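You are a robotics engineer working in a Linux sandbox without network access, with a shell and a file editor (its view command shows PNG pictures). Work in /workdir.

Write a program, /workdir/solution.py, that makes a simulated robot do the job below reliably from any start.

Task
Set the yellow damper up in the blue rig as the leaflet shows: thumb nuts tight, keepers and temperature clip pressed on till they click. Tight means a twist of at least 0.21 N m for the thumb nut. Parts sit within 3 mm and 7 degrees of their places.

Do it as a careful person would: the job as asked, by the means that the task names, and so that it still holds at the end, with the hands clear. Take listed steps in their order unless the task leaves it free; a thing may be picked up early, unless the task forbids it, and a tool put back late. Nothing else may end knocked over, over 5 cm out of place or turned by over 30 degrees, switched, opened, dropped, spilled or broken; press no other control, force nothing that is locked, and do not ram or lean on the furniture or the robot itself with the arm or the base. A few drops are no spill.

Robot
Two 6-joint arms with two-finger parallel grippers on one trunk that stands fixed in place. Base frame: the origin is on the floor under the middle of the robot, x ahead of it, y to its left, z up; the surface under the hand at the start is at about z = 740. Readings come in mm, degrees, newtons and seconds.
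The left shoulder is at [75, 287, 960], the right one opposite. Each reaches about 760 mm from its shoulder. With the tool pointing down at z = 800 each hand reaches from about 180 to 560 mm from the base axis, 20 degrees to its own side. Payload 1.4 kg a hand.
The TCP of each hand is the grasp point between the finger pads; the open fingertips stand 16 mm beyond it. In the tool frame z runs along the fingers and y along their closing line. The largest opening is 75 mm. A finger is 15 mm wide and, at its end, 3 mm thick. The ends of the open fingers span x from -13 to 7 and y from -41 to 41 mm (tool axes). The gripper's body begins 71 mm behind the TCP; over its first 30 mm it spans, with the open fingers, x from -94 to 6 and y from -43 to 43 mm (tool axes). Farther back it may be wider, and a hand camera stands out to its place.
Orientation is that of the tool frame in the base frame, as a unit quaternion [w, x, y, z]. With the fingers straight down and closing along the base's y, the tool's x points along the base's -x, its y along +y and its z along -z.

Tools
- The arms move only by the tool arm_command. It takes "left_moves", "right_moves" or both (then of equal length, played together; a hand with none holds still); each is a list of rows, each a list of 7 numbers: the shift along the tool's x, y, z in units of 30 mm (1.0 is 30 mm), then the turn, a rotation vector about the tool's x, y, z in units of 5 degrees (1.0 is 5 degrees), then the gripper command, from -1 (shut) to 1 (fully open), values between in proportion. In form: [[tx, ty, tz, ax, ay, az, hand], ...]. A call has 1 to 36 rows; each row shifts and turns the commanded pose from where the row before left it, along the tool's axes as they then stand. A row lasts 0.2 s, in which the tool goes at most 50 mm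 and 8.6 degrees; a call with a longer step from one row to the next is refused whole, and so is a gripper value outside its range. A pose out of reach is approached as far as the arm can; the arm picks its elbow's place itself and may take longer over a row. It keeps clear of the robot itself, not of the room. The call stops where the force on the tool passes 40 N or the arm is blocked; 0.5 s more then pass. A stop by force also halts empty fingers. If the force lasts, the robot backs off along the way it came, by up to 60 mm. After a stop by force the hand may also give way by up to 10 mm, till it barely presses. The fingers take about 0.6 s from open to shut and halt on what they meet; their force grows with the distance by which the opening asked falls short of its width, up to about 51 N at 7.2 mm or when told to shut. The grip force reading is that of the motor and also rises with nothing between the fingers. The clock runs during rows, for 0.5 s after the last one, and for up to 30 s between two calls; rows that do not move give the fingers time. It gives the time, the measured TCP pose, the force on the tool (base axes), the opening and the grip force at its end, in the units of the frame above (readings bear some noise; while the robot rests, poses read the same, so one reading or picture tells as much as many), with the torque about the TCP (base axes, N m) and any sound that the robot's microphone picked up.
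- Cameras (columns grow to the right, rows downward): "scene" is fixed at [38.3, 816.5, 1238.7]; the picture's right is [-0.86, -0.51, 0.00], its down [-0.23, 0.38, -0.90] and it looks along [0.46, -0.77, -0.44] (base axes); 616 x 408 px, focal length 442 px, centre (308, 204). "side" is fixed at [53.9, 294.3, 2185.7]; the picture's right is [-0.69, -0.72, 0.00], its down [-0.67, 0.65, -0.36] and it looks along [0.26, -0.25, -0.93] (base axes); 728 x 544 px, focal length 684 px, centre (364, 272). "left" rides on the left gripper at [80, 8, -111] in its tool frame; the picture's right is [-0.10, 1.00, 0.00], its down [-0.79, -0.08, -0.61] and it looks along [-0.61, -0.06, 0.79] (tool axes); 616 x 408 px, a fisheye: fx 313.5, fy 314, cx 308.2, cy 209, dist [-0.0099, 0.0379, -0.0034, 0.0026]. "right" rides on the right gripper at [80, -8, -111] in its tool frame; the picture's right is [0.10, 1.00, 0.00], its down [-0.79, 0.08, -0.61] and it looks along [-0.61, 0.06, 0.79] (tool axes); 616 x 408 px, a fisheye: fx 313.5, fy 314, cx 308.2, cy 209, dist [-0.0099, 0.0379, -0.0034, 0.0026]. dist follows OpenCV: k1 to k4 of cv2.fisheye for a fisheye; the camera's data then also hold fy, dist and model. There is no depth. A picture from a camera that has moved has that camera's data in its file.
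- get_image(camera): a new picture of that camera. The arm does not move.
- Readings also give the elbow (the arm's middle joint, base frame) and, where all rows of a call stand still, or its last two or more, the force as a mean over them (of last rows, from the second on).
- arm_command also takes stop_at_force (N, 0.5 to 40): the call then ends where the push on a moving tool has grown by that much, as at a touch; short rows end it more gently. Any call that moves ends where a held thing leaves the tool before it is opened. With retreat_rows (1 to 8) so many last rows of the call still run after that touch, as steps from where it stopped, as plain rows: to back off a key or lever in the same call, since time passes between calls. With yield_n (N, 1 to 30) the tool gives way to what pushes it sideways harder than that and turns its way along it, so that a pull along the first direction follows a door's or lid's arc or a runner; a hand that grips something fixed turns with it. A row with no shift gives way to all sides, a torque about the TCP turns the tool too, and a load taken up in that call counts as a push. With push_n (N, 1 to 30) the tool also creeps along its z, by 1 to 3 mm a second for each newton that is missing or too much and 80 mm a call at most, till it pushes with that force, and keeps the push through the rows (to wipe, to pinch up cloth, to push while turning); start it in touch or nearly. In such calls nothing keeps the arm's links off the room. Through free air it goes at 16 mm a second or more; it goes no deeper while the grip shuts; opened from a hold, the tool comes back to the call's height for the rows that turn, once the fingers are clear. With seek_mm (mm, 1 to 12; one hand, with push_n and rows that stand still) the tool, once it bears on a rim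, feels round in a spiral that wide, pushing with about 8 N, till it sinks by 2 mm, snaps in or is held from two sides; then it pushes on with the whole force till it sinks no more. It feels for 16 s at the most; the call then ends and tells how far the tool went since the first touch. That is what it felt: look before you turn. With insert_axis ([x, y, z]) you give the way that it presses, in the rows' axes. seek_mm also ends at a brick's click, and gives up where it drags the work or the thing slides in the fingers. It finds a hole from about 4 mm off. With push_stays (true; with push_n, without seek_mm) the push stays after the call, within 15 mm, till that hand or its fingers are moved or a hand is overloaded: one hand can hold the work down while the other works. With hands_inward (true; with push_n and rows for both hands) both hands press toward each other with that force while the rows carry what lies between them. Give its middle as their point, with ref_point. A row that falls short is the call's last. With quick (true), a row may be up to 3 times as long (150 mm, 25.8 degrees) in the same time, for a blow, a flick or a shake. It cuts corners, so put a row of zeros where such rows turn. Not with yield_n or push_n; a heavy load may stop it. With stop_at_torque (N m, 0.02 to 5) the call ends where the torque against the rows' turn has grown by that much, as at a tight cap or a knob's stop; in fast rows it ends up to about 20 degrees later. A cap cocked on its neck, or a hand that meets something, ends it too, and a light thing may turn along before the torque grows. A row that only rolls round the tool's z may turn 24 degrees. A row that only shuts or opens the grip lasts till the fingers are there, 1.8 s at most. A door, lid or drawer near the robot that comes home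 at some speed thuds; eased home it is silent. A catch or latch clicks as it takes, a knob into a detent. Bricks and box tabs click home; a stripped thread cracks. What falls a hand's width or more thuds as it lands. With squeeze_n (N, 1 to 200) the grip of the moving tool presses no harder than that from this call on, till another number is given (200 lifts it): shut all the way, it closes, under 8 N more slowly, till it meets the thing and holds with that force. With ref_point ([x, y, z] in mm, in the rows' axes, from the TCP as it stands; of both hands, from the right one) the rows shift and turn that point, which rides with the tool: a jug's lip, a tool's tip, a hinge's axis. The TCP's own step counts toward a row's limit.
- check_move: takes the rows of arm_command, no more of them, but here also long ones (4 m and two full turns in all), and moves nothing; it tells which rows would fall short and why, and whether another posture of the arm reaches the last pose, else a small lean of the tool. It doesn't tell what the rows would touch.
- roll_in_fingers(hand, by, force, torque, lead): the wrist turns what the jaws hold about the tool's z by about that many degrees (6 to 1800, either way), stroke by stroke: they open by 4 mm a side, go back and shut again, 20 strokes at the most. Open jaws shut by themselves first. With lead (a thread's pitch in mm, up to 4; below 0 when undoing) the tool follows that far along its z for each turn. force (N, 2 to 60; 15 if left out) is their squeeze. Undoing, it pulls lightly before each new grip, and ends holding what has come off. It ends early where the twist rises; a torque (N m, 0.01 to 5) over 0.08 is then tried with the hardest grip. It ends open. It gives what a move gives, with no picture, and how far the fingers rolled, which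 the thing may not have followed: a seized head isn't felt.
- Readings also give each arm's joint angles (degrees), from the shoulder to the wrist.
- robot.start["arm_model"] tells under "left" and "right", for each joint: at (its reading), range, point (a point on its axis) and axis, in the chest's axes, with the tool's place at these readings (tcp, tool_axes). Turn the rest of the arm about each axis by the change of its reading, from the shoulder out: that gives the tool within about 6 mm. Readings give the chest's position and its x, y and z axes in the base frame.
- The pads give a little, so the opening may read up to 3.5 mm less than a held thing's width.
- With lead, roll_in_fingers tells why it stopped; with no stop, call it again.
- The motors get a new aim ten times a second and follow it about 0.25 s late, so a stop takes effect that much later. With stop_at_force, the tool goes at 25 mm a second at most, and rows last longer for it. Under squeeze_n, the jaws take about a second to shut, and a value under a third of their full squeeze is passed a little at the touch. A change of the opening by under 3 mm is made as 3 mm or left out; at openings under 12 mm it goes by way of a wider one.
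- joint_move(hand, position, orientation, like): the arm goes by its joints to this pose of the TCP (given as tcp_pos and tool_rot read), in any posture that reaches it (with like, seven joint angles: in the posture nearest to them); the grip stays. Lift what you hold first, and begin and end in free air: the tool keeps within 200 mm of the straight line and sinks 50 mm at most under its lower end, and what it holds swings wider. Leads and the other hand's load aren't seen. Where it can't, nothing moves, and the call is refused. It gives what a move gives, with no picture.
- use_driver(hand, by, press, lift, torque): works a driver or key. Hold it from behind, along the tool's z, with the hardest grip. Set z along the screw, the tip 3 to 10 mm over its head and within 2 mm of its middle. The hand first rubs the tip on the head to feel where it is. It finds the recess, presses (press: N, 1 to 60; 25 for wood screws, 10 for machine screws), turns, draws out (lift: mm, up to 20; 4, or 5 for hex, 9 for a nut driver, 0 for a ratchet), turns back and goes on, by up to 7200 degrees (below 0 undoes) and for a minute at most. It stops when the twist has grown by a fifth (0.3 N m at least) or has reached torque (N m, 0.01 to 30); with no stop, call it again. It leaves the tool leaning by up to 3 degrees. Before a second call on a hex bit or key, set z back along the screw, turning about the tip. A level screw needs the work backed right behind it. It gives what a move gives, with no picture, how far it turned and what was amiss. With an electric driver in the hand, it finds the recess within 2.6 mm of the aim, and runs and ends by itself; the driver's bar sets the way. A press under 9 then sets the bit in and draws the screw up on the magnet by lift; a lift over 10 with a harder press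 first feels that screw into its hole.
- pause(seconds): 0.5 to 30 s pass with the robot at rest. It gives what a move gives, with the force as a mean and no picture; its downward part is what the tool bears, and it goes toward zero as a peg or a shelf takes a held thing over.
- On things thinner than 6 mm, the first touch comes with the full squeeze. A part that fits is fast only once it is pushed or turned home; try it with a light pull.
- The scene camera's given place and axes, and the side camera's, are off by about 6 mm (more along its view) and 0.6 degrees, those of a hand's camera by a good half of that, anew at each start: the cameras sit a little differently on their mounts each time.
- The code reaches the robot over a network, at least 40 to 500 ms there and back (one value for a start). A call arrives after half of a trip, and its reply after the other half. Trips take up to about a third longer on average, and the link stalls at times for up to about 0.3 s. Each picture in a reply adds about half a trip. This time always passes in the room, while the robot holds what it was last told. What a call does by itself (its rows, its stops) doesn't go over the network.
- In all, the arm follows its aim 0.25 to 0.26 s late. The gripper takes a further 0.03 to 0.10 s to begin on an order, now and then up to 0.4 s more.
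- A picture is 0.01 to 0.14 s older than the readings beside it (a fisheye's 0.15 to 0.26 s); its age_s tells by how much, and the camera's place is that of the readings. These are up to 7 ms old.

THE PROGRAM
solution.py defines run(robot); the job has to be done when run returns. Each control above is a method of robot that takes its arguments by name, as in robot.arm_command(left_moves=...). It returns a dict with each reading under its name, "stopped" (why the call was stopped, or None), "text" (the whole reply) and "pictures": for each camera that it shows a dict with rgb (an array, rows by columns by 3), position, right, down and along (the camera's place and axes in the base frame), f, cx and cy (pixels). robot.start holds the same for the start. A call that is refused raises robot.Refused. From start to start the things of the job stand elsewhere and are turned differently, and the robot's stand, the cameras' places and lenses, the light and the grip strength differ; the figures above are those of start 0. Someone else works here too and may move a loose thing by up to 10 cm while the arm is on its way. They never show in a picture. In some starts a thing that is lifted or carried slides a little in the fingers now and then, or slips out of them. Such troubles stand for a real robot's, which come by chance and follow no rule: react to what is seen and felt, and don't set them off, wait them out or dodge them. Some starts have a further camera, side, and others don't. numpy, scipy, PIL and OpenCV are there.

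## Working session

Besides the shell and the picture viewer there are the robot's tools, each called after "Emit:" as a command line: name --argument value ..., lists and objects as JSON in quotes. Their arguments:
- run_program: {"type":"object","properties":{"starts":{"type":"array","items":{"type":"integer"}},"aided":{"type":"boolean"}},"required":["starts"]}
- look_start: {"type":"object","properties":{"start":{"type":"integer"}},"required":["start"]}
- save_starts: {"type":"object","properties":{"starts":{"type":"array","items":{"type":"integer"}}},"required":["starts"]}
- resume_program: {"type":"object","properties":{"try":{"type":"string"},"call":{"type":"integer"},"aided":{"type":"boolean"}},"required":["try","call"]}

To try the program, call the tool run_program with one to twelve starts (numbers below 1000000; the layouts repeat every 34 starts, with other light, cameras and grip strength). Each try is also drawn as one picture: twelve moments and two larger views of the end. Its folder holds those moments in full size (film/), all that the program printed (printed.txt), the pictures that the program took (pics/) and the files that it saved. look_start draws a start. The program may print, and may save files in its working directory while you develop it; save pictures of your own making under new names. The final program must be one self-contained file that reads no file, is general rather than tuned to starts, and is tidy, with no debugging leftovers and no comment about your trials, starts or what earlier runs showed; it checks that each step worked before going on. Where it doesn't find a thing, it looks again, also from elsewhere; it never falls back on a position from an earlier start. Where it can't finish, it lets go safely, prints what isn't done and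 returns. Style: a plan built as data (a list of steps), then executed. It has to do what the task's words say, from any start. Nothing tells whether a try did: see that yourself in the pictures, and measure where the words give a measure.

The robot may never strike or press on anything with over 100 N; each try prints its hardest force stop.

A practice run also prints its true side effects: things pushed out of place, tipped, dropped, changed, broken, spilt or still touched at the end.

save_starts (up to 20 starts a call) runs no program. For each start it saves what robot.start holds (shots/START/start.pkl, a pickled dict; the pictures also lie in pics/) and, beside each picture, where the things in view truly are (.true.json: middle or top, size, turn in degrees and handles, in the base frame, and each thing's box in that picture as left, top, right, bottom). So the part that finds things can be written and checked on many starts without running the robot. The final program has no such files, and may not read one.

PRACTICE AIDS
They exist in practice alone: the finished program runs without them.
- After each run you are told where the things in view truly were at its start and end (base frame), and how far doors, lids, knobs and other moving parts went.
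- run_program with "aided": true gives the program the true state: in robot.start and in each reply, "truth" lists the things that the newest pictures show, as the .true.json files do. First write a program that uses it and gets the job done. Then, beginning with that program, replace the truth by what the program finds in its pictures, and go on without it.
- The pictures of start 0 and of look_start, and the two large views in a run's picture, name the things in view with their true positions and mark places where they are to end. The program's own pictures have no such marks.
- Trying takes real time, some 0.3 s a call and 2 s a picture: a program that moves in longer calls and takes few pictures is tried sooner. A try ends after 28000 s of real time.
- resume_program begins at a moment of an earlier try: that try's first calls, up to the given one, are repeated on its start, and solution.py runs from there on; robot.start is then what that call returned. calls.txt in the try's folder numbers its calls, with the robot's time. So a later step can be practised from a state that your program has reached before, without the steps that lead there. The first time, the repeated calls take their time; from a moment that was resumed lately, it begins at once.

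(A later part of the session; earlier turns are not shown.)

View /workdir/v/a.png

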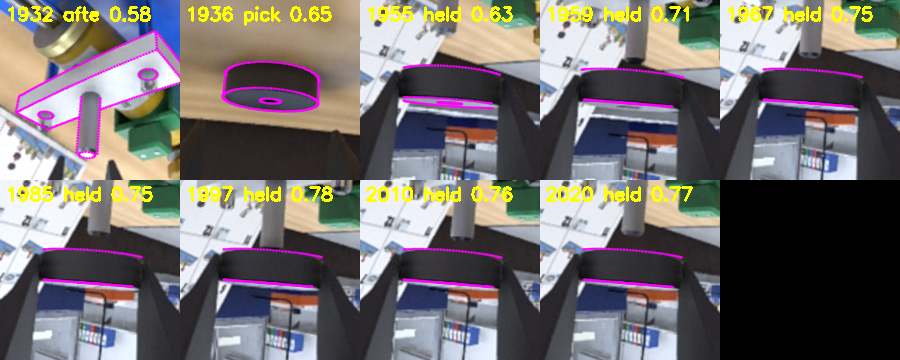

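```bash
cd /workdir && ls && wc -l src/* && cat build.sh mk.py drops.py ed.py
```

```text
__pycache__
ba.py
ba2.py
bm.py
build.sh
c1.py
c1x.py
c2.py
c3.py
c4.py
c5.py
cl.sh
col.py
cr.py
crop.py
ct.py
cu.py
cz.py
cz2.py
d1.py
d2.py
d3.py
d4.py
dev.py
drops.py
dv.py
e.py
e1.py
e10.py
e11.py
e12.py
e13.py
e14.py
e15.py
e16.py
e17.py
e2.py
e3.py
e9.py
ed.py
ex.py
f1.py
fv.py
g1.py
g2.py
g3.py
g4.py
g5.py
g6.py
g7.py
h1.py
hc.py
hr.py
id1.py
id2.py
k0.py
k1.py
kin.py
kp.py
l1.py
lg.sh
lib_cam.py
lp.py
m1.py
m2.py
mk.py
mv.py
o1.py
off.py
opt_look.py
p1.py
p2.py
p3.py
p4.py
p5.py
p6.py
pics
pl.py
plot.py
r1.py
r2.py
r3.py
runs
s1.py
s2.py
s3.py
sh.py
shots
sol.py
sol_046.py
solution.py
src
src_bak1
src_bak2
src_bak3
src_bak4
src_bak5
src_bak6
src_bak7
st.py
start0
t0.py
t1.py
t2.py
t3.py
t4.py
t5.py
t9.py
t_conf.py
t_d.py
t_f.py
t_f2.py
t_flip.py
t_held.py
t_k.py
t_k2.py
t_los.py
t_n.py
t_n2.py
t_none.py
t_r.py
t_s.py
t_s0.py
t_s3.py
t_slid.py
t_v.py
t_w2.py
t_why.py
v
vw.py
    80 src/a_geom.py
   108 src/b_arm.py
   141 src/c_shape.py
    76 src/d_models.py
   203 src/d_parts.py
   158 src/e_view.py
   225 src/f_hand.py
   121 src/g_calibrate.py
   183 src/h_find.py
   249 src/i_plan.py
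    51 src/j_steps.py
   172 src/k_bench.py
   473 src/l_fitter.py
    11 src/m_run.py
  2251 total
#!/bin/bash
cd /workdir; cat src/[a-y]_*.py > sol.py
"""python mk.py release | log | drops  -> solution.py"""
import ast,sys,os,re
os.system('./build.sh');s=open('sol.py').read()
def release(s):
    lines=s.split('\n');kill=set()
    for n in ast.walk(ast.parse(s)):
        if isinstance(n,ast.FunctionDef) and n.name=='note': kill|=set(range(n.lineno-1,n.end_lineno+2))
        if isinstance(n,ast.Expr) and isinstance(n.value,ast.Call) and getattr(n.value.func,'id','')=='note': kill|=set(range(n.lineno-1,n.end_lineno))
        if isinstance(n,ast.For) and all(isinstance(c,ast.Expr) and getattr(getattr(c.value,'func',0),'id','')=='note' for c in n.body): kill.add(n.lineno-1)
    s='\n'.join(l for i,l in enumerate(lines) if i not in kill).rstrip()+'\n';ast.parse(s);assert 'note(' not in s;return s
if sys.argv[1]=='release': out=release(s)
else:
    d=open('dev.py').read().split('\n',3)[3].replace('vars(sol)','dict(globals())').replace('sol.note=note\n','')
    drops=open('drops.py').read() if sys.argv[1]=='drops' else 'DROPS={}\n'
    out=s+'\n\n'+d+drops+'''
def run(robot):
    G.drops=DROPS.get(int((re.findall(r'start(\\d+)',os.getcwd()) or [0])[-1]),{})
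    b=fresh(robot);survey(b);go(b)
'''
open(sys.argv[2] if len(sys.argv)>2 else 'solution.py','w').write(out)
DROPS={100:{7:3,9:5,12:5},101:{8:6,10:7,13:7},102:{5:4,7:8,11:6,15:6},103:{6:7,9:9,14:7},104:{4:5,8:4,12:8},105:{2:6,5:8,10:4,13:4},
106:{0:5,7:5,11:9},107:{1:6,6:5,9:6,15:9},108:{7:10,10:10,14:4},109:{5:6,8:8,12:3,16:6},110:{6:9,9:3,11:4},111:{3:8,7:2,10:8,13:10}}
def sub(f,a,b):
    f='/workdir/src/'+f if '/' not in f else f
    s=open(f).read();assert s.count(a)>=1,(f,a);open(f,'w').write(s.replace(a,b))
def between(f,a,b,new):
    f='/workdir/src/'+f
    s=open(f).read();i=s.index(a);j=s.index(b,i) if b else len(s);open(f,'w').write(s[:i]+new+s[j:])
```

```bash
cd /workdir && cat src/k_bench.py src/h_find.py
```

```text
# ---------------------------------------------------------------- the bench: what is where, and how to get there

def note(*words):
    pass


def surest_fit(views, thing, about, near, wide, others=()):
    """Fits a thing to views within the near spread, unless a fit from farther off is clearly better.
    The spreads are covariances of the six-part step."""
    best = fit_edges(views, [thing.body], about, near, others, (6, 3, 2))
    variances, axes = np.linalg.eigh(wide[:3, :3])
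    tries = [(np.zeros(3), wide, (14, 8, 4, 2, 2))]
    tries += [(way * np.sqrt(variances[axis]) * axes[:, axis], 4 * near, (6, 3, 2)) for axis in (1, 2) for way in (-0.9, 0.9)]
    bar = best.support + 0.07 + 4 / max(best.count, 20)
    for shift, spread, reaches in tries:
        fit = fit_edges(views, [(thing.kind.shape, shifted(thing.pose, shift))], about + shift, spread, others, reaches)
        fit.step[:3] += shift
        if fit.support > bar:
            best, bar = fit, fit.support
    return best


class Bench:
    def __init__(self, robot):
        self.hands = [Hand(robot, name) for name in SIDES]
        self.loose, self.placed = [], []
        self.working = None
        self.chance = np.random.default_rng(0)

    def bodies(self, *without):
        things = [thing for thing in self.loose + self.placed if thing not in without]
        return [(RIG, frame()), (PEDESTAL, self.hands[0].base), *(thing.body for thing in things)]

    def terrain(self, *without, extra=()):
        return Terrain([*self.bodies(*without), *extra])

    def survey(self):
        """Looks all over the table, calibrates the arms on the rig, and finds the parts."""
        views = []
        for hand in self.hands:
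            hand.fix_aim()
            hand.swing(lookout(hand.side, *PARKING))
        for hand in self.hands:
            for place in LOOKOUTS:
                hand.swing(lookout(hand.side, *place), 1)
                views.append(hand.look())
            hand.swing(lookout(hand.side, *PARKING))
        calibrate(self.hands, views)
        for hand in self.hands:
            hand.wood = wood_colour([view for view in views if view.hand is hand])
        self.take_stock(views, TOP)
        if self.missing():
            self.search(TOP)
        note("surveyed", views)

    def take_stock(self, views, area):
        """Brings up to date what lies in an area that the views show."""
        for thing in list(self.loose):
            if is_inside(area, thing.pose) and thing.kind is not LEAFLET:
                seen = Thing(thing.kind, thing.pose)
                fit = settle(closest_views(views, seen), seen, self.bodies(thing), (4, 2, 2), 1.5)
                if fit.count > 20 and fit.support < 0.8 * thing.kind.plainly:
                    self.loose.remove(thing)
        self.loose += Seeker(views, area, self.bodies()).resting([kind for kind in self.missing() if kind is not WASHER])
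        for stand, y in itertools.product(self.loose_ones(STAND), (-30, 30)):
            washer = Thing(WASHER, stand.pose @ flat(0, y, 19))
            if WASHER in self.missing() and all(thing.apart(washer.pose) > 10 for thing in self.loose_ones(WASHER)):
                fit = settle(closest_views(views, washer), washer, self.bodies(stand), (4, 2, 2), 1)
                note("washer", fit.support, fit.count, fit.step)
                self.loose += [washer] * (fit.support > WASHER.plainly)
        note("missing", [kind.name for kind in self.missing()])

    def loose_ones(self, kind):
        return [thing for thing in self.loose if thing.kind is kind]

    def missing(self):
        kinds = list(TO_FIND)
        for thing in self.loose + self.placed:
            kinds.remove(thing.kind)
        return kinds

    def search(self, area, kind=None, dropped=False):
        """Looks over an area from new places and takes stock of it, or seeks a kind of part that was dropped there."""
        area, views = np.clip(area, TOP[:, :1], TOP[:, 1:]), []
        counts = np.maximum(np.ptp(area, axis=1) // 170, 2).astype(int)
        xs, ys = (np.linspace(*span, 2 * count + 1)[1::2] for span, count in zip(area, counts))
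        for column, y in enumerate(ys):
            for x in xs[::(-1) ** column]:
                point = np.array([x, y, 10]) + (20, 20, 0) * self.chance.uniform(-1, 1, 3)
                views += self.inspect(self.nearest_hand(point), point, distance=230)
        if views and not dropped:
            self.take_stock(views, area)
        if views and kind in self.missing():
            self.loose += self.find_fallen(views, kind, area)

    def find_fallen(self, views, kind, area):
        """Looks closely at what may be a fallen part. Returns it in a list, if it is one."""
        spots = [(0, -30, 19), (0, 30, 19), *cells([(-24, 25), (-54, 55)], 8.0, 12).reshape(-1, 3)]
        perches, tried = [stand.pose @ flat(*spot) for stand in self.loose_ones(STAND) for spot in spots if kind is WASHER], []
        for guess in Seeker(views, area, self.bodies()).fallen(kind, perches):
            if len(tried) < 4 and all(norm(guess.middle - place) > 25 for place in tried):
                tried.append(guess.middle)
                views = self.inspect(self.nearest_hand(guess.middle), guess.middle, 3, 140 + kind.shape.reach)
                note("closer", guess.middle, tilt_of(guess.pose), len(views))
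                near = guess.middle[:2, None] + np.array([-30, 30]) * kind.shape.reach / 15
                thing = views and self.make_out([self.set_right(view) for view in views], kind, near, perches)
                if thing:
                    return [thing]
        return []

    def make_out(self, views, kind, area, perches):
        """The fallen part that close views show in an area, if there is one."""
        others, terrain = self.bodies(), self.terrain()
        things = Seeker(views, area, others).fallen(kind, perches)[:6]
        merits = [settle_leaning(views, thing, others, terrain) * (colour_share(views, thing, others) > 0.4)
                  * (0.9 if thing.tumbled else 1) for thing in things]
        note("made out", [(thing.middle, round(tilt_of(thing.pose)), round(float(merit), 2)) for thing, merit in zip(things, merits)])
        return things[np.argmax(merits)] if max(merits, default=0) > 0.34 else None

    def nearest_hand(self, point):
        return min(self.hands, key=lambda hand: norm(apply(hand.base, shoulder(hand.side)) - point) - 40 * (hand is self.working))

    def travel(self, hand, pose, grip=None):
        """Goes over everything to a pose, with what the hand holds."""
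        if self.working is not hand:
            self.park()
        self.working = hand
        points = [finger_points(hand.opening, 0), HOUSING]
        if grip:
            skin = apply(grip.held, skin_of(grip.thing.kind.shape, 8.0))
            points += [skin, skin - max(grip.give - 12, 0) * hand.pose[2, :3]]
        hand.fix_aim(anew=True)
        path = route(hand, pose, np.vstack(points), self.terrain(grip and grip.thing))
        hand.follow(path, 1, lead=hand.leads_to_bear(path, grip.thing.kind.weight, grip.middle) if grip else 0)
        if np.abs(hand.joints - path[-1]).max() > 8:
            hand.lose_aim()
            raise Setback("the arm didn't get where it was sent")

    def park(self):
        """Takes the working hand out of the way."""
        if self.working:
            self.travel(self.working, self.working.pose_at(lookout(self.working.side, *PARKING)))
            self.working = None

    def inspect(self, hand, point, count=1, distance=170.0):
        """Views of a point from above, from different sides."""
        views, terrain = [], self.terrain()
        tools = np.vstack([viewpoints(hand, point, terrain, distance * farther) for farther in (1, 1.2, 1.45)])
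        sights = (tools @ hand.mount)[:, :3, 3] - point
        costs = 25 * norm(sights) / distance + norm(hand.joints_for(tools) - hand.joints) / 60 + self.chance.random(len(tools))
        sights /= norm(sights)[:, None]
        costs -= 12 * sights[:, 2]
        for _ in range(count if len(tools) else 0):
            best = costs.argmin()
            self.travel(hand, tools[best])
            views.append(hand.look())
            costs += 60 * np.maximum(sights @ sights[best] - 0.85, 0)
        return views

    def sight_rig(self, view):
        """How the rig is seen to be shifted from where the arm's readings have it."""
        eye = view.pose[:3, 3]
        fit = fit_edges([view], [(RIG, frame())], eye, (0.8, 0.8, 0.8, 0.25, 0.25, 0.25), self.bodies()[1:], (5, 3, 2))
        note("rig", view, [(RIG, nudged(frame(), fit.step, eye))], fit)
        return nudged(frame(), fit.step, eye)

    def set_right(self, view):
        """Corrects a view's pose by the rig that it shows."""
        view.pose = inverse(self.sight_rig(view)) @ view.pose
        return view


# ---------------------------------------------------------------- finding things on the table

# Redness and yellowness of each colour, and their spreads, with the wood scaled to WOOD.
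WOOD = np.array([200, 170, 135], np.float32)
COLOURS = {"wood": (0.18, 0.29, 0.07, 0.075), "grey": (-0.01, -0.07, 0.08, 0.10),
           "teal": (-0.40, -0.32, 0.13, 0.13), "red": (0.78, 0.52, 0.2, 0.2),
           "yellow": (0.18, 0.62, 0.10, 0.16), "purple": (0.17, -0.55, 0.12, 0.15),
           "green": (-0.55, 0.18, 0.22, 0.2), "blue": (-0.45, -0.95, 0.2, 0.22)}
TOP = np.array([[-285.0, 260.0], [-580.0, 580.0]])  # the part of the table where things can be
BEHIND_LEAFLET = Shape().box((0, 300), (-212, 212), (0, 30))
CELL = 2.0


def cells(area, z, cell=CELL):
    return np.stack(np.meshgrid(np.arange(*area[0], cell), np.arange(*area[1], cell), z, indexing="ij"), -1)[:, :, 0]


def is_inside(area, pose):
    return np.all((area[:, 0] < pose[:2, 3]) & (pose[:2, 3] < area[:, 1]))


def wood_colour(views):
    points = cells(TOP - ((0, 120), (0, 0)), 0.0, 20).reshape(-1, 3)
    points = points[RIG.distance(points) > 20]
    near = [points[view.sees(points) & (norm(points - view.pose[:3, 3]) < 450)] for view in views]
    return np.median(np.vstack([sample(view.rgb, view.project(own)[None])[0]
                                for view, own in zip(views, near) if len(own)]), 0).astype(np.float32)


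def sort_colours(view):
    """For each pixel the index of its colour."""
    if view.labels is None:
        red, green, blue = cv2.split(cv2.GaussianBlur(view.rgb, (0, 0), 0.7) * (WOOD / view.hand.wood))
        light = (red + green + blue) / 3 + 4
        redness, yellowness = (red - green) / light, ((red + green) / 2 - blue) / light
        view.labels = np.argmin([((redness - r) / dr) ** 2 + ((yellowness - y) / dy) ** 2 + np.float32(2 * np.log(dr * dy))
                                 for r, y, dr, dy in COLOURS.values()], 0).astype(np.uint8)
    return view.labels


def colour_share(views, thing, others):
    """How much of a thing has its own colours in the views."""
    labels = []
    for view in views:
        points = view.unhidden(apply(thing.pose, skin_of(thing.kind.shape, 2.0)), others)
        if len(points):
            labels.extend(sample(sort_colours(view), view.project(points)[None], cv2.INTER_NEAREST)[0])
    return np.isin(labels, [list(COLOURS).index(colour) for colour in thing.kind.colours]).sum() / max(len(labels), 1)


class ColourMap:
    """The share of each colour that the views show at the cells of one level over the table or the rig's plate."""

    def __init__(self, views, area, floor, level):
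        self.points, self.floor, self.ruled_out = cells(area, floor + level), floor, 0
        votes = np.zeros((len(COLOURS),) + self.points.shape[:2], np.float32)
        rows, columns = np.indices(votes.shape[1:])
        for view in views:
            pixels, toward = view.project(self.points), view.pose[:3, 3] - self.points
            weight = (300 ** 2 * toward[..., 2] / norm(toward) ** 3) ** 2 * sample(view.free, pixels, cv2.INTER_NEAREST)
            weight *= np.where(sample(view.rgb, pixels).max(-1) > 245, 0.1, 1)  # glare has no colour
            votes[sample(sort_colours(view), pixels, cv2.INTER_NEAREST), rows, columns] += weight
        self.shares = dict(zip(COLOURS, votes / (votes.sum(0) + 1e-3)))
        self.open = np.float32((RIG.distance(cells(area, floor - 1.0)) < 0) | (floor == 0))

    def rule_out(self, bodies):
        """Rules out the cells on and about the bodies that are known."""
        for shape, pose in bodies[self.ruled_out:]:
            shape, margin = BEHIND_LEAFLET if shape is LEAFLET.shape else shape, 0 if shape is RIG else 3
            near = norm(self.points[..., :2] - pose[:2, 3]) < shape.reach + margin
            local = apply(inverse(pose), self.points[near] * (1, 1, 0))
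            self.open[near] *= np.min([shape.distance(local + (self.floor + z) * pose[2, :3]) for z in (2, 10, 18)], 0) > margin
        self.ruled_out = len(bodies)

    def matches(self, kind, rest, count):
        """The likeliest poses of a kind, as (score, pose), the best first."""
        share = sum(self.shares[colour] for colour in kind.colours) * self.open
        corners = apply(rest, kind.shape.points)
        centred = shifted(rest, np.r_[-(corners.min(0) + corners.max(0))[:2] / 2, self.floor])
        half = CELL * np.ceil(norm(np.ptp(corners[:, :2], axis=0)) / 2 / CELL + 5)
        levels = self.floor + np.arange(0, corners[:, 2].max(), 3) if Thing(kind, rest).tumbled else [self.points[0, 0, 2]]
        gaps = np.min([kind.shape.distance(apply(inverse(centred), cells([(-half, half + 1)] * 2, z))) for z in levels], 0)
        core, halo = gaps < 0, (gaps > 2) & (gaps < 9)
        template = (core / core.sum() - halo / halo.sum()).astype(np.float32)
        period = kind.period(rest)
        yaws = np.linspace(0, period, int(period / min(15, 500 / half)), endpoint=False)
        scores = np.array([cv2.filter2D(share, -1, cv2.warpAffine(
            template, cv2.getRotationMatrix2D((half / CELL,) * 2, yaw, 1), template.shape),
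            borderType=cv2.BORDER_REPLICATE) for yaw in yaws])
        found = []
        while len(found) < count and scores.max() > 0.25:
            index, row, column = np.unravel_index(scores.argmax(), scores.shape)
            found.append((scores.max(), flat(*self.points[row, column, :2], 0, yaws[index]) @ centred))
            alike = np.abs(wrap(yaws - yaws[index], period)) < 45
            scores[alike, max(row - 8, 0):row + 9, max(column - 8, 0):column + 9] = 0
        return found


def closest_views(views, thing, count=4):
    points = apply(thing.pose, thing.kind.shape.points[::4])
    merits = [view.sees(points).mean() / np.mean(norm(points - view.pose[:3, 3])) for view in views]
    return [views[index] for index in np.argsort(merits)[::-1][:count] if merits[index] > 0]


def settle(views, thing, others=(), reaches=(8, 4, 2, 2), spread=6.0):
    """Fits a thing that lies on a level top to the views; returns the fit."""
    fit = fit_edges(views, [thing.body], thing.pose[:3, 3], spread * np.array([1, 1, 0, 0, 0, thing.spin]), others, reaches)
    thing.pose = nudged(thing.pose, fit.step)
    return fit


def settle_any_way_round(views, thing, others):
    """Fits a thing in each of the poses in which its outline is about the same; returns the best support."""
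    points = thing.kind.shape.points
    middle, best = frame((points.min(0) + points.max(0)) / 2), (0.0, thing.pose)
    for move in (frame(), *thing.kind.lookalikes * (not thing.tumbled)):
        turned = Thing(thing.kind, thing.pose @ middle @ move @ inverse(middle))
        settle(views, turned, others, (12, 6))
        best = max(best, (settle(views, turned, others, spread=3).support, turned.pose), key=lambda pair: pair[0])
    support, thing.pose = best
    return support


def settle_leaning(views, thing, others, terrain):
    """Fits a thing that may lean on something, and keeps that pose if it is clearly better and neither sinks in
    nor floats. Returns the support."""
    level = settle(views, thing, others, (4, 2, 2), 2).support
    extent = np.ptp(thing.kind.shape.points, axis=0) / 2
    spread = np.r_[3, 3, 3, 200 / np.maximum(np.roll(extent, 1), np.roll(extent, 2))]
    fit = fit_edges(views, [thing.body], thing.middle, covariance(spread, thing.pose), others, (10, 6, 4, 2, 2))
    leaning = nudged(thing.pose, fit.step, thing.middle)
    skin = apply(leaning, skin_of(thing.kind.shape, 2.0))
    sinks = np.mean(skin[:, 2] < terrain.heights[terrain.index(skin)] - 2) > 0.05
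    if fit.support < level + 0.08 or sinks or terrain.headroom(skin, 2) > 2:
        return level
    thing.pose = leaning
    return fit.support


class Seeker:
    """Seeks things in an area that views show, beside the bodies that are known."""

    def __init__(self, views, area, known):
        self.views, self.area, self.known, self.maps = views, area, list(known), {}

    def colour_map(self, floor, level):
        if (floor, level) not in self.maps:
            self.maps[floor, level] = ColourMap(self.views, self.area, floor, level)
        self.maps[floor, level].rule_out(self.known)
        return self.maps[floor, level]

    def candidates(self, kind, matches, least_support):
        """The things that fit the views near these (score, pose), the likeliest first."""
        ranked = []
        for score, pose in matches:
            thing = Thing(kind, pose)
            support = settle_any_way_round(closest_views(self.views, thing), thing, self.known)
            if support > least_support and score > 0.35:
                ranked.append((support * np.sqrt(score), thing))
                note("candidate", kind.name, thing.middle, tilt_of(thing.pose), yaw_of(thing.pose), float(score), support)
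        return [thing for _, thing in sorted(ranked, key=lambda pair: -pair[0])]

    def resting(self, wanted):
        """Finds things of the wanted kinds (one entry for each thing) that rest on the table, the plainest first."""
        found, missing = [], list(wanted)
        for least_support in (0.45, 0.38, 0.3):
            for kind in list(dict.fromkeys(missing)):
                colour_map = self.colour_map(0.0, kind.level)
                matches = [match for rest in kind.rests for match in colour_map.matches(kind, rest, missing.count(kind) + 4)]
                for thing in self.candidates(kind, matches, least_support):
                    if kind in missing and not any(thing.overlaps(other) for other in found):
                        found.append(thing), missing.remove(kind), self.known.append(thing.body)
        return found

    def fallen(self, kind, perches):
        """What may be a part that lies any way up on the table or the rig's plate, or at one of the perches."""
        matches = [(0.6, pose) for pose in perches if is_inside(self.area, pose)]
        for floor, rest in itertools.product((0.0, PLATE_TOP), kind.rests + kind.tumbles):
            level = 6 * round(apply(rest, kind.shape.middle)[2] / 6) if Thing(kind, rest).tumbled else kind.level
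            matches += self.colour_map(floor, level).matches(kind, rest, 4)
        return self.candidates(kind, matches, 0.25)
```

```bash
cd /workdir && cat src/l_fitter.py
```

```text
# ---------------------------------------------------------------- fitting the parts

ATTEMPTS = 10
AWKWARD = 14.0  # the cost of a grasp that is better avoided
PUSHES = (18, 26, 34, 42, 50, 58)  # N
# Where a pin is felt for, in strides along the camera's line of sight, in which it judges worst, and across it.
HOPS = [(-0.4, 0), (-1.4, 0), (0.6, 0), (-0.7, -1), (-0.7, 1), (-2.4, 0), (-0.6, 0), (1.6, 0),
        (-1.8, -1), (-1.8, 1), (0.4, -1), (0.4, 1), (-3.3, 0)]
THREAD_PITCH, MOST_TURNING = 1.5, 2600
TIGHT = 0.42  # N m, twice what the task asks


@dataclass
class Grip:
    hand: Hand
    thing: Thing
    taken: np.ndarray  # the thing's pose in the tool frame when the fingers shut, or since it last slid
    width: float

    def __post_init__(self):
        self.held, self.origin = self.taken, self.thing.pose

    @property
    def pose(self):
        return self.hand.pose @ self.held

    @property
    def middle(self):
        return apply(self.held, self.thing.kind.shape.middle)

    @property
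    def bearing(self):
        """The leads with which the arm takes up the thing's weight."""
        return -self.thing.kind.weight * leads_to_press(self.hand.side, self.hand.joints + self.hand.offsets, self.middle)

    @property
    def holds(self):
        return self.hand.opening == 0 and self.hand.width > max(self.width - 4, 2)

    @property
    def give(self):
        """How far the thing could slide down and still be held."""
        pinch, skin = apply(self.hand.pose, FINGER_END), apply(self.pose, skin_of(self.thing.kind.shape, 2.0))
        return (skin - pinch)[norm((skin - pinch)[:, :2]) < 12, 2].max(initial=0) + 4

    @property
    def grasps(self):
        return Grasps(self.thing.kind, [inverse(self.held)], [self.width], [0])

    def tool_for(self, pose):
        return pose @ inverse(self.held)

    def check(self):
        if not self.holds:
            raise Setback("it slipped out of the fingers")
        self.thing.pose = self.pose


def tolerances(kind, sideways, upward):
    """How closely a part has to be brought to a pose, along and about the three axes."""
    extent = np.abs(kind.shape.points).max(0)
    spin = 3 if kind.symmetry == ROUND else np.clip(57 * sideways / extent[:2].max(), 0.25, 1)
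    return np.r_[sideways, sideways, upward, np.clip(70 / extent[1::-1], 0.6, 1.5), spin]


class Fitter(Bench):
    def __init__(self, robot):
        super().__init__(robot)
        self.grip = self.doubtful = None
        self.shunned, self.dropped = [], set()

    def carry_out(self, step):
        """Does a step, starting it anew after each setback. Returns whether it is done."""
        self.shunned = []
        self.listen()
        for _ in range(ATTEMPTS):
            try:
                self.put_right(step)
                self.bring_forward(step)
                self.fit(step)
                return True
            except Setback as setback:
                print(f"{step.label}: {setback}")
                note("SETBACK", str(setback))
        return False

    def listen(self):
        for hand in self.hands:
            hand.heard = ""

    @property
    def clicked(self):
        return any(sound in hand.heard for hand in self.hands for sound in ("snap", "click"))

    def bring_forward(self, step):
        """Moves the parts beside the rig that this step would put out of the hands' reach."""
        for thing in list(self.loose):
            if thing.kind.holds and thing.kind is not step.kind and RIG.distance(thing.pose[:3, 3]) < 160:
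                later = self.terrain(thing, extra=[(step.kind.shape, step.goal)])
                cost = pick_cost(self.hands, thing, later)
                if cost > AWKWARD and cost > pick_cost(self.hands, thing, self.terrain(thing)) + 2:
                    self.move_aside(thing)

    def make_room(self, thing):
        """Moves a part aside that keeps the hands from this one."""
        def is_free(*without):
            return np.isfinite(pick_cost(self.hands, thing, self.terrain(*without), True))

        for other in () if is_free(thing) else self.loose:
            if other.kind.holds and other.distance(thing.middle) < 150 and is_free(thing, other):
                return self.move_aside(other)

    def move_aside(self, thing):
        transfer = plan_transfer(self.hands, thing, step_for(thing.kind), self.terrain(thing), self.shunned, True)
        note("aside", thing.kind.name, thing.pose[:3, 3], transfer and transfer.target[:3, 3])
        if transfer:
            self.set_down(self.take_hold(thing, transfer), transfer.target)

    def fit(self, step):
        thing, transfer = self.choose(step)
        while not transfer.final:
            self.set_down(self.take_hold(thing, transfer), transfer.target)
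            if thing.tumbled:
                raise Setback("it had to be tipped over")
            thing, transfer = self.choose(step)
        on_pins = step.carries(thing)
        grip = self.take_hold(thing, transfer)
        goal = shifted(grip.pose, (step.seat[2] - grip.pose[2, 3]) * Z)
        if not on_pins or step.finish == "screw" and not self.catches_thread(grip, transfer.stroke):
            goal = self.thread_on(grip, step, transfer)
        {"rest": self.lower, "click": self.press_home, "screw": self.screw_down}[step.finish](grip, step, goal, transfer)
        self.let_go(grip)
        if step.kind is BUSH and thing.pose[2, 3] > step.seat[2] + 12:
            self.shake_in(thing)
        self.confirm(thing, step, self.goal_on_bases(step, transfer.target), grip.hand)

    def choose(self, step):
        """The part for a step, the leftmost first as the steps go from left to right, and how to move it."""
        if not self.loose_ones(step.kind):
            self.search(TOP, step.kind, step.kind in self.dropped)
        things = sorted(self.loose_ones(step.kind), key=lambda thing: (not step.carries(thing), thing.tumbled, -thing.pose[1, 3]))
        for rescue, thing in itertools.product((False, True), things):
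            transfer = plan_transfer(self.hands, thing, step, self.terrain(thing), self.shunned, rescue=rescue)
            if transfer:
                note("==", step.label, transfer.hand.name, transfer.cost, transfer.width, transfer.final, transfer.stroke, "pitch",
                     -np.degrees(np.arcsin((thing.pose @ transfer.grasp)[2, 0])), "at", apply(transfer.grasp, FINGER_END), thing.pose[:3, 3])
                return thing, transfer
        if not things:
            raise Setback("it is nowhere to be seen")
        self.make_room(things[0])
        self.doubtful = things[0]
        raise Setback("no hand could take it")

    def put_right(self, step):
        """After a setback: frees the hand, and finds the part again."""
        grip = self.grip
        if grip and grip.holds and grip.thing in self.loose:
            grip.hand.relax()
            held = Thing(grip.thing.kind, grip.pose)
            if not (step.carries(held, 5) or step.carries(held) and (self.clicked or self.is_pinned(grip))):
                self.put_aside(grip)
        if self.grip:
            self.let_go(grip)
        if self.doubtful and self.doubtful not in self.placed:
            self.find_again(self.doubtful, step)
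        self.doubtful = None

    def find_again(self, thing, step):
        """Looks for a part on its pins, then about where it was last, then all over the table."""
        kind, place = thing.kind, thing.pose[:3, 3]
        if thing in self.loose:
            self.loose.remove(thing)
        if thing.handled:
            self.dropped.add(kind)
        if kind is step.kind and norm(place[:2] - step.seat[:2]) < 25:
            thing = Thing(kind, self.goal_on_bases(step, step.goal), True)
            if self.sight_on_pins(self.inspect_on_rig(self.nearest_hand(place), thing), thing, step):
                self.loose.append(thing)
        for area in (place[:2, None] + (-150, 150), TOP):
            if kind in self.missing():
                self.search(area, kind, kind in self.dropped)
        self.dropped.intersection_update(self.missing())

    def sight_loose(self, thing, hand, over):
        """Finds a thing's exact pose, from the pose over it or else from where it shows better."""
        near, wide = covariance((0.8, 0.8, 0.6, 0, 0, thing.spin)), covariance((5, 5, 0.6, 0, 0, 4 * thing.spin))
        for elsewhere in (False, True):
            for view in self.inspect(hand, thing.middle) if elsewhere else [hand.look()]:
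                if elsewhere:
                    self.travel(hand, over)
                fit = surest_fit([view], thing, thing.pose[:3, 3], near, wide, self.bodies(thing))
                seen = nudged(thing.pose, fit.step)
                hidden = view.hidden(apply(thing.pose, thing.kind.shape.points), self.bodies(thing), 1.5).mean()
                note("pick look", view, [(thing.kind.shape, seen)], fit, hidden)
                if fit.support > 0.5 and thing.apart(seen) > 8:
                    thing.pose, self.doubtful = seen, None
                    raise Setback("it has shifted")
                if fit.support > thing.kind.plainly and thing.apart(seen) <= 8 and (elsewhere or hidden < 0.5):
                    return seen
        raise Setback("it isn't where it was")

    def take_hold(self, thing, transfer):
        hand, self.doubtful = transfer.hand, thing
        hand.opening = min(transfer.width + 2 * GAP, FULL_OPENING)
        line, clear = approach(thing, transfer)
        over = hand.within_reach(shifted(thing.pose @ transfer.grasp, (clear + 16) * line))
        self.shunned.append((hand, over))
        self.travel(hand, over)
        seen = self.sight_loose(thing, hand, over)
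        thing.pose, thing.handled, tool = seen, True, seen @ transfer.grasp
        self.grip = grip = Grip(hand, thing, inverse(transfer.grasp), transfer.width)
        for far, tolerance in ((clear, (1.2, 1.2, 4, 2, 2, 1.5)), (0, (1.2, 1.2, 1.3, 1.5, 1.5, 1.5))):
            hand.slide(shifted(tool, far * line), hold=1)
            hand.home_in(shifted(tool, far * line), FINGER_END, tolerance)
        if thing.kind is WASHER and apply(transfer.grasp, FINGER_END)[2] > 6.5:
            hand.dip(FINGER_END, apply(tool, FINGER_END)[2] - 4)  # flat on a top, it is pinched with the fingertips on that
        hand.set_grip(0, 1)
        note("shut", hand.width, transfer.width, difference(hand.pose @ frame(FINGER_END), tool @ frame(FINGER_END)))
        if abs(hand.width + 1 - transfer.width) > 3.5:
            hand.set_grip(min(transfer.width + 2 * GAP, FULL_OPENING), 2)
            raise Setback("the fingers didn't shut on it as they should")
        pinch = inverse(hand.pose) @ tool @ frame(FINGER_END)
        squared = np.r_[-pinch[1, 3] * Y, np.degrees(np.cross(pinch[:3, 1], Y))]
        grip.held = grip.taken = nudged(inverse(hand.pose) @ seen, squared, pinch[:3, 3])
        grip.width = hand.width
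        return grip

    def carry(self, grip, pose):
        """Lifts the held thing and takes it to well over a pose."""
        hand, height = grip.hand, max(grip.give + 4, 20)
        hand.slide(hand.within_reach(shifted(hand.pose, 30 * Z)), 6, lead=grip.bearing)
        grip.check()
        self.travel(hand, hand.within_reach(grip.tool_for(shifted(pose, height * Z))), grip)

    def set_down(self, grip, pose):
        self.carry(grip, pose)
        try:
            self.sight_held(grip.hand.look(), grip)
            self.dip_onto(grip, pose, 3, 1.0)
        finally:
            self.let_go(grip)
        grip.thing.pose = frame((*grip.thing.pose[:2, 3], pose[2, 3]), pose[:3, :3])
        self.doubtful = grip.thing if grip.thing.tumbled else None

    def put_aside(self, grip):
        """Sets the held thing down on the table wherever that is easiest."""
        terrain, grasps = self.terrain(grip.thing), grip.grasps
        places = [grip.origin, *resting_places(grip.thing, grip.thing.kind.rests, terrain, [grip.origin[:3, 3]])]
        costs = np.array([grasp_costs(grip.hand, grasps, place, terrain)[:, 0] for place in places])
        place, turned = np.unravel_index(costs.argmin(), costs.shape)
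        self.set_down(grip, places[place] @ grasps.poses[turned, 0] @ grip.held)

    def let_go(self, grip):
        hand = grip.hand
        hand.relax()
        grip.thing.pose, self.grip = grip.pose, None
        hand.set_grip(min(grip.width + 2 * GAP + 1, FULL_OPENING), 2)
        hand.slide(shifted(hand.pose, 30 * Z), 6)

    def sight_held(self, view, grip):
        """Finds how the thing sits in the fingers. Returns whether it is made out there."""
        grip.check()
        tool, kind = grip.hand.pose, grip.thing.kind
        pose, about = tool @ grip.taken, apply(tool, FINGER_END)
        near, wide = covariance((0.8, 0.5, 0.8, 0.5, 1.5, 0.5), tool), covariance((4, 0.5, 4, 1, 8, 1), tool)
        fit = surest_fit([view], Thing(kind, pose), about, near, wide)
        if fit.support < 0.25:
            slides = [nudged(pose, np.r_[-fall * Z, swing * tool[:3, 1]], about)
                      for fall in np.arange(0, grip.give + 8, 6) for swing in range(-45, 46, 15)]
            fits = [(fit_edges([view], [(kind.shape, slid)], about, wide), slid) for slid in slides]
            fit, pose = max([(fit, pose), *(pair for pair in fits if pair[0].support > 0.4 and pair[0].count > 30)],
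                            key=lambda pair: pair[0].support)
        grip.held = inverse(tool) @ nudged(pose, fit.step, about)
        note("held", view, [(kind.shape, grip.pose)], fit)
        change = difference(grip.held, grip.taken)
        if norm(apply(grip.held @ inverse(grip.taken), FINGER_END) - FINGER_END) > 3 or norm(change[3:]) > 5:
            grip.taken = grip.held
        return fit.support > 0.18

    def sight_base(self, view, rig, base):
        """Finds how far a placed part has shifted within its play."""
        others = [(shape, rig @ pose) for shape, pose in self.bodies(base)[1:]]
        pose = rig @ base.pose
        fit = fit_edges([view], [(base.kind.shape, pose)], pose[:3, 3], (1, 0.5, 0, 0, 0, 1), others, (4, 2, 2))
        if fit.support > 0.3:
            base.pose = inverse(rig) @ nudged(pose, fit.step)
        note("base", view, [(base.kind.shape, rig @ base.pose)], fit)

    def goal_on_bases(self, step, target):
        """The target, moved along with the parts that carry it."""
        bases = [thing for thing in self.placed if thing.kind in step.bases]
        if not bases:
            return target
        seats = np.array([step_for(base.kind).seat for base in bases])
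        shifts = (np.array([base.pose[:3, 3] for base in bases]) - seats) * (1, 1, 0)
        spin = np.degrees(np.polyfit(seats[:, 1], -shifts[:, 0], 1)[0]) if len(bases) > 1 else 0
        return nudged(target, np.r_[shifts.mean(0), 0, 0, spin])

    def sight_goal(self, grip, step, target):
        """From one picture: where the held thing has to go, as the arm's readings have it."""
        view, taken = grip.hand.look(), grip.taken
        if not self.sight_held(view, grip):
            raise Setback("it isn't to be made out in the fingers")
        if grip.taken is not taken:
            grasps = Grasps(step.kind, [inverse(step.goal) @ grip.tool_for(target)], [grip.width], [0])
            if np.isinf(goal_costs(grip.hand, grasps, step, self.terrain(grip.thing))[0][0, 0]):
                raise Setback("it has slid too far in the fingers")
        rig = self.sight_rig(view)
        for base in self.placed:
            if base.kind in step.bases:
                self.sight_base(view, rig, base)
        return rig @ self.goal_on_bases(step, target)

    def hover(self, grip, pose, sideways, upward):
        tool = grip.tool_for(pose)
        grip.hand.slide(tool, hold=1)
        grip.hand.home_in(tool, grip.held[:3, 3], tolerances(grip.thing.kind, sideways, upward))

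    def dip_onto(self, grip, pose, depth, sideways=0.45):
        """From just above, lowers the held thing through a pose. Returns how far below it it got."""
        hand, point = grip.hand, grip.held[:3, 3]
        line = hand.dip_line(point)[0]
        self.hover(grip, shifted(pose, -3.5 * line), 1.0, 2)
        hand.home_in(grip.tool_for(shifted(pose, (pose[2, 3] - max(grip.pose[2, 3], pose[2, 3] + 1.5)) * line)), point,
                     tolerances(grip.thing.kind, sideways, 1.5))
        note("over", difference(grip.pose, pose), line)
        return pose[2, 3] - hand.dip(point, pose[2, 3] - depth)

    def thread_on(self, grip, step, transfer):
        """Starts a held thing on its pins. Returns its goal, as the arm's readings have it."""
        hand, target, lift = grip.hand, transfer.target, step.entry - step.seat[2]
        self.carry(grip, shifted(target, lift * Z))
        self.hover(grip, shifted(self.sight_goal(grip, step, target), (lift + 6) * Z), 1.5, 3)
        for hop in HOPS:
            goal = self.sight_goal(grip, step, target)
            sight = (grip.pose - hand.pose @ hand.mount)[:3, 3] * (1, 1, 0)
            goal = shifted(goal, step.stride * (hop[0] * sight + hop[1] * np.cross(Z, sight)) / norm(sight))
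            self.listen()
            sunk = self.dip_onto(grip, shifted(goal, lift * Z), 8)
            note("dipped", sunk, difference(grip.pose, goal), hand.force)
            entered = sunk > 4 and norm((grip.pose - goal)[:2, 3]) < step.play + 1.2
            if self.catches_thread(grip, transfer.stroke) if step.finish == "screw" else entered or self.clicked:
                return goal
            hand.slide(shifted(hand.pose, (goal[2, 3] + lift + 7 - grip.pose[2, 3]) * Z))
        raise Setback("it wouldn't go on")

    def lower(self, grip, step, goal, transfer):
        """Slides a thing down its pins. The damper and the clip have so much play that they are set down by sight."""
        high = grip.pose[2, 3] - goal[2, 3]
        if step.kind is DAMPER and high > 6 or step.kind is CLIP and not self.clicked:
            self.hover(grip, shifted(goal, 6 * Z), 1, 2)
            self.dip_onto(grip, self.sight_goal(grip, step, transfer.target), 2)
        elif high > 4 or step.finish == "rest":
            grip.hand.slide(grip.tool_for(shifted(goal, (step.drop - 2) * Z)), 4, 2, touching=True)
        note("down", difference(grip.pose, goal), grip.hand.force)
        if norm((grip.pose - goal)[:2, 3]) > 8:
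            raise Setback("it has gone beside its pin")

    def shake_in(self, bush):
        """Moves the damper's eye to and fro under a bush that has stopped on its rim, for the bush to drop in."""
        damper, step = next(thing for thing in self.placed if thing.kind is DAMPER), step_for(DAMPER)
        transfer = plan_transfer(self.hands, damper, step, self.terrain(damper), self.shunned)
        if not transfer:
            raise Setback("no hand can take the damper")
        note("shake", transfer.hand.name, transfer.cost, apply(transfer.grasp, FINGER_END))
        grip = self.take_hold(damper, transfer)
        hand, goal = grip.hand, self.sight_goal(grip, step, step.goal)
        goal = shifted(goal, (grip.pose[2, 3] - goal[2, 3]) * Z)
        pivot = max(apply(goal, DAMPER.eyes), key=lambda eye: norm(eye - bush.pose[:3, 3]))
        poses = [nudged(goal, np.array([0, 2.5 * np.sin(phase), 0, 0, 0, 1.1 * np.sin(9 * phase)]), pivot)
                 for phase in np.linspace(0, 2 * np.pi, 2 * MOST_ROWS)]
        path = hand.joints_for(np.array([hand.pose] + [grip.tool_for(pose) for pose in poses]))
        note("before", difference(grip.pose, goal))
        hand.follow(path[1:] + hand.joints - path[0], touching=True, lead=0.7 * grip.bearing)
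        note("shaken", difference(grip.pose, goal), hand.force)
        self.let_go(grip)
        damper.pose, self.doubtful = self.goal_on_bases(step, step.goal), bush

    def press_home(self, grip, step, goal, transfer):
        """Presses a thing on, harder each time, till it clicks."""
        self.lower(grip, step, goal, transfer)
        hand, joints = grip.hand, grip.hand.joints
        for force in PUSHES:
            hand.push(joints, force, grip.held[:3, 3])
            note("push", force, hand.heard, difference(grip.pose, goal), hand.force)
            if self.clicked:
                return
            grip.check()
        raise Setback("it didn't click")

    def is_pinned(self, grip):
        """Tries by a light push sideways whether the held thing is on a pin."""
        hand, tool, before = grip.hand, grip.hand.pose, grip.pose
        hand.slide(shifted(tool, (0, 11, 1.5)), hold=2, touching=True)
        moved = grip.pose[1, 3] - before[1, 3]
        note("pushed sideways", difference(grip.pose, before))
        hand.slide(shifted(tool, (moved > 5) * 2 * Z), hold=1, touching=True)
        return moved < 5

    def catches_thread(self, grip, stroke):
        """Gives a nut a first turn on its pin. Returns whether it has caught."""
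        hand, centre = grip.hand, grip.pose[:3, 3]
        lead = 3 * leads_to_press(hand.side, hand.joints + hand.offsets, grip.held[:3, 3])
        hand.wheel(hand.pose, centre, 0, -min(stroke, 45), touching=True, lead=lead, may_stop=True, stop_at_torque=TIGHT)
        return self.is_pinned(grip)

    def screw_down(self, grip, step, goal, transfer):
        """Turns a nut that has caught its thread, stroke by stroke, till two strokes running stop at the twist."""
        hand, stroke, turned, stops = grip.hand, transfer.stroke, 0, 0
        first = min(grip.pose[2, 3], step.entry - 1) - step.seat[2]
        while turned < MOST_TURNING:
            left = max(first - THREAD_PITCH * turned / 360, 0)
            nut = shifted(goal, left * Z)
            tool, centre = grip.tool_for(nut), nut[:3, 3]
            hand.relax()
            hand.set_grip(grip.width + 2 * GAP, 1)
            hand.wheel(tool, centre, wrap(yaw_of(grip.pose) - yaw_of(nut)), 0, hold=2)
            hand.set_grip(0, 1)
            grip.check()
            stopped = hand.wheel(tool, centre, 0, -stroke, 7.5 if left > 1 else 2.5 if stops else 4, touching=True,
                                 may_stop=True, stop_at_torque=TIGHT)
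            angle = abs(wrap(yaw_of(nut) - yaw_of(grip.pose)))
            turned += angle
            stops = stops + 1 if stopped and "torque" in stopped else 0
            note("stroke", angle, stopped, turned, hand.torque, grip.pose[:3, 3] - centre, hand.heard)
            if stops > 1 and angle < 30:
                return
        raise Setback("it doesn't get tight")

    def inspect_on_rig(self, hand, thing):
        """Two views of a thing on the rig: from two sides, or of the two ends of a long one."""
        return [self.set_right(view) for eye in thing.eyes for view in self.inspect(hand, eye + 15 * Z, 2 // len(thing.eyes))]

    def sight_on_pins(self, views, thing, step):
        """Fits a thing at each height from its seat to the top of its pins. Returns whether it is there."""
        spin = 0 if thing.kind.symmetry == ROUND else 1.5
        near, others = covariance((0.7 + spin / 2, 0.7 + spin / 2, 1.5, 0.5, 0.5, spin)), self.bodies(thing)
        tries = [Thing(thing.kind, shifted(thing.pose, z * Z)) for z in np.arange(0, step.entry - step.seat[2] + 3, 3)]
        fits = [fit_edges(views, [one.body], one.pose[:3, 3], near, others, (6, 3, 2)) for one in tries]
        if spin:
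            fits[0] = surest_fit(views, thing, thing.pose[:3, 3], near, covariance((4, 4, 1, 2, 3, 2)), others)
        best = np.argmax([fit.support + 0.03 * (fit is fits[0]) for fit in fits])
        thing.pose = nudged(tries[best].pose, fits[best].step)
        for view in views:
            note("after", view, [thing.body], fits[best], [round(fit.support, 2) for fit in fits])
        behind = fit_edges(views, others, thing.middle, (0.6, 0.6, 0.3, 0, 0, 0), (), (3, 2), thing.body)
        note("there", fits[best].support, behind.support, colour_share(views, thing, others))
        return fits[best].support > max(0.3, behind.support) and colour_share(views, thing, others) > 0.25

    def confirm(self, thing, step, goal, hand):
        """Checks by sight that a thing sits in its place."""
        seats = apply(goal, thing.kind.eyes)
        for close_by in (norm((seats - apply(hand.pose, FINGER_END))[:, :2]).max() < 50, False):
            thing.pose = goal
            views = [self.set_right(hand.look())] if close_by else self.inspect_on_rig(hand, thing)
            there, off = self.sight_on_pins(views, thing, step), thing.eyes - seats
            if there and norm(off[:, :2]).max() < step.play and np.abs(off[:, 2]).max() < 2.8:
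                thing.pose, self.doubtful = flat(*thing.pose[:2, 3], goal[2, 3], yaw_of(thing.pose)), None
                self.loose.remove(thing)
                self.placed.append(thing)
                return
        raise Setback("it doesn't sit in its place")

    def stand_down(self, step):
        """Lets go of anything still held, and takes the hands clear."""
        self.doubtful = None
        for _ in range(3):
            with contextlib.suppress(Setback):
                self.put_right(step)
                self.park()
                return
```

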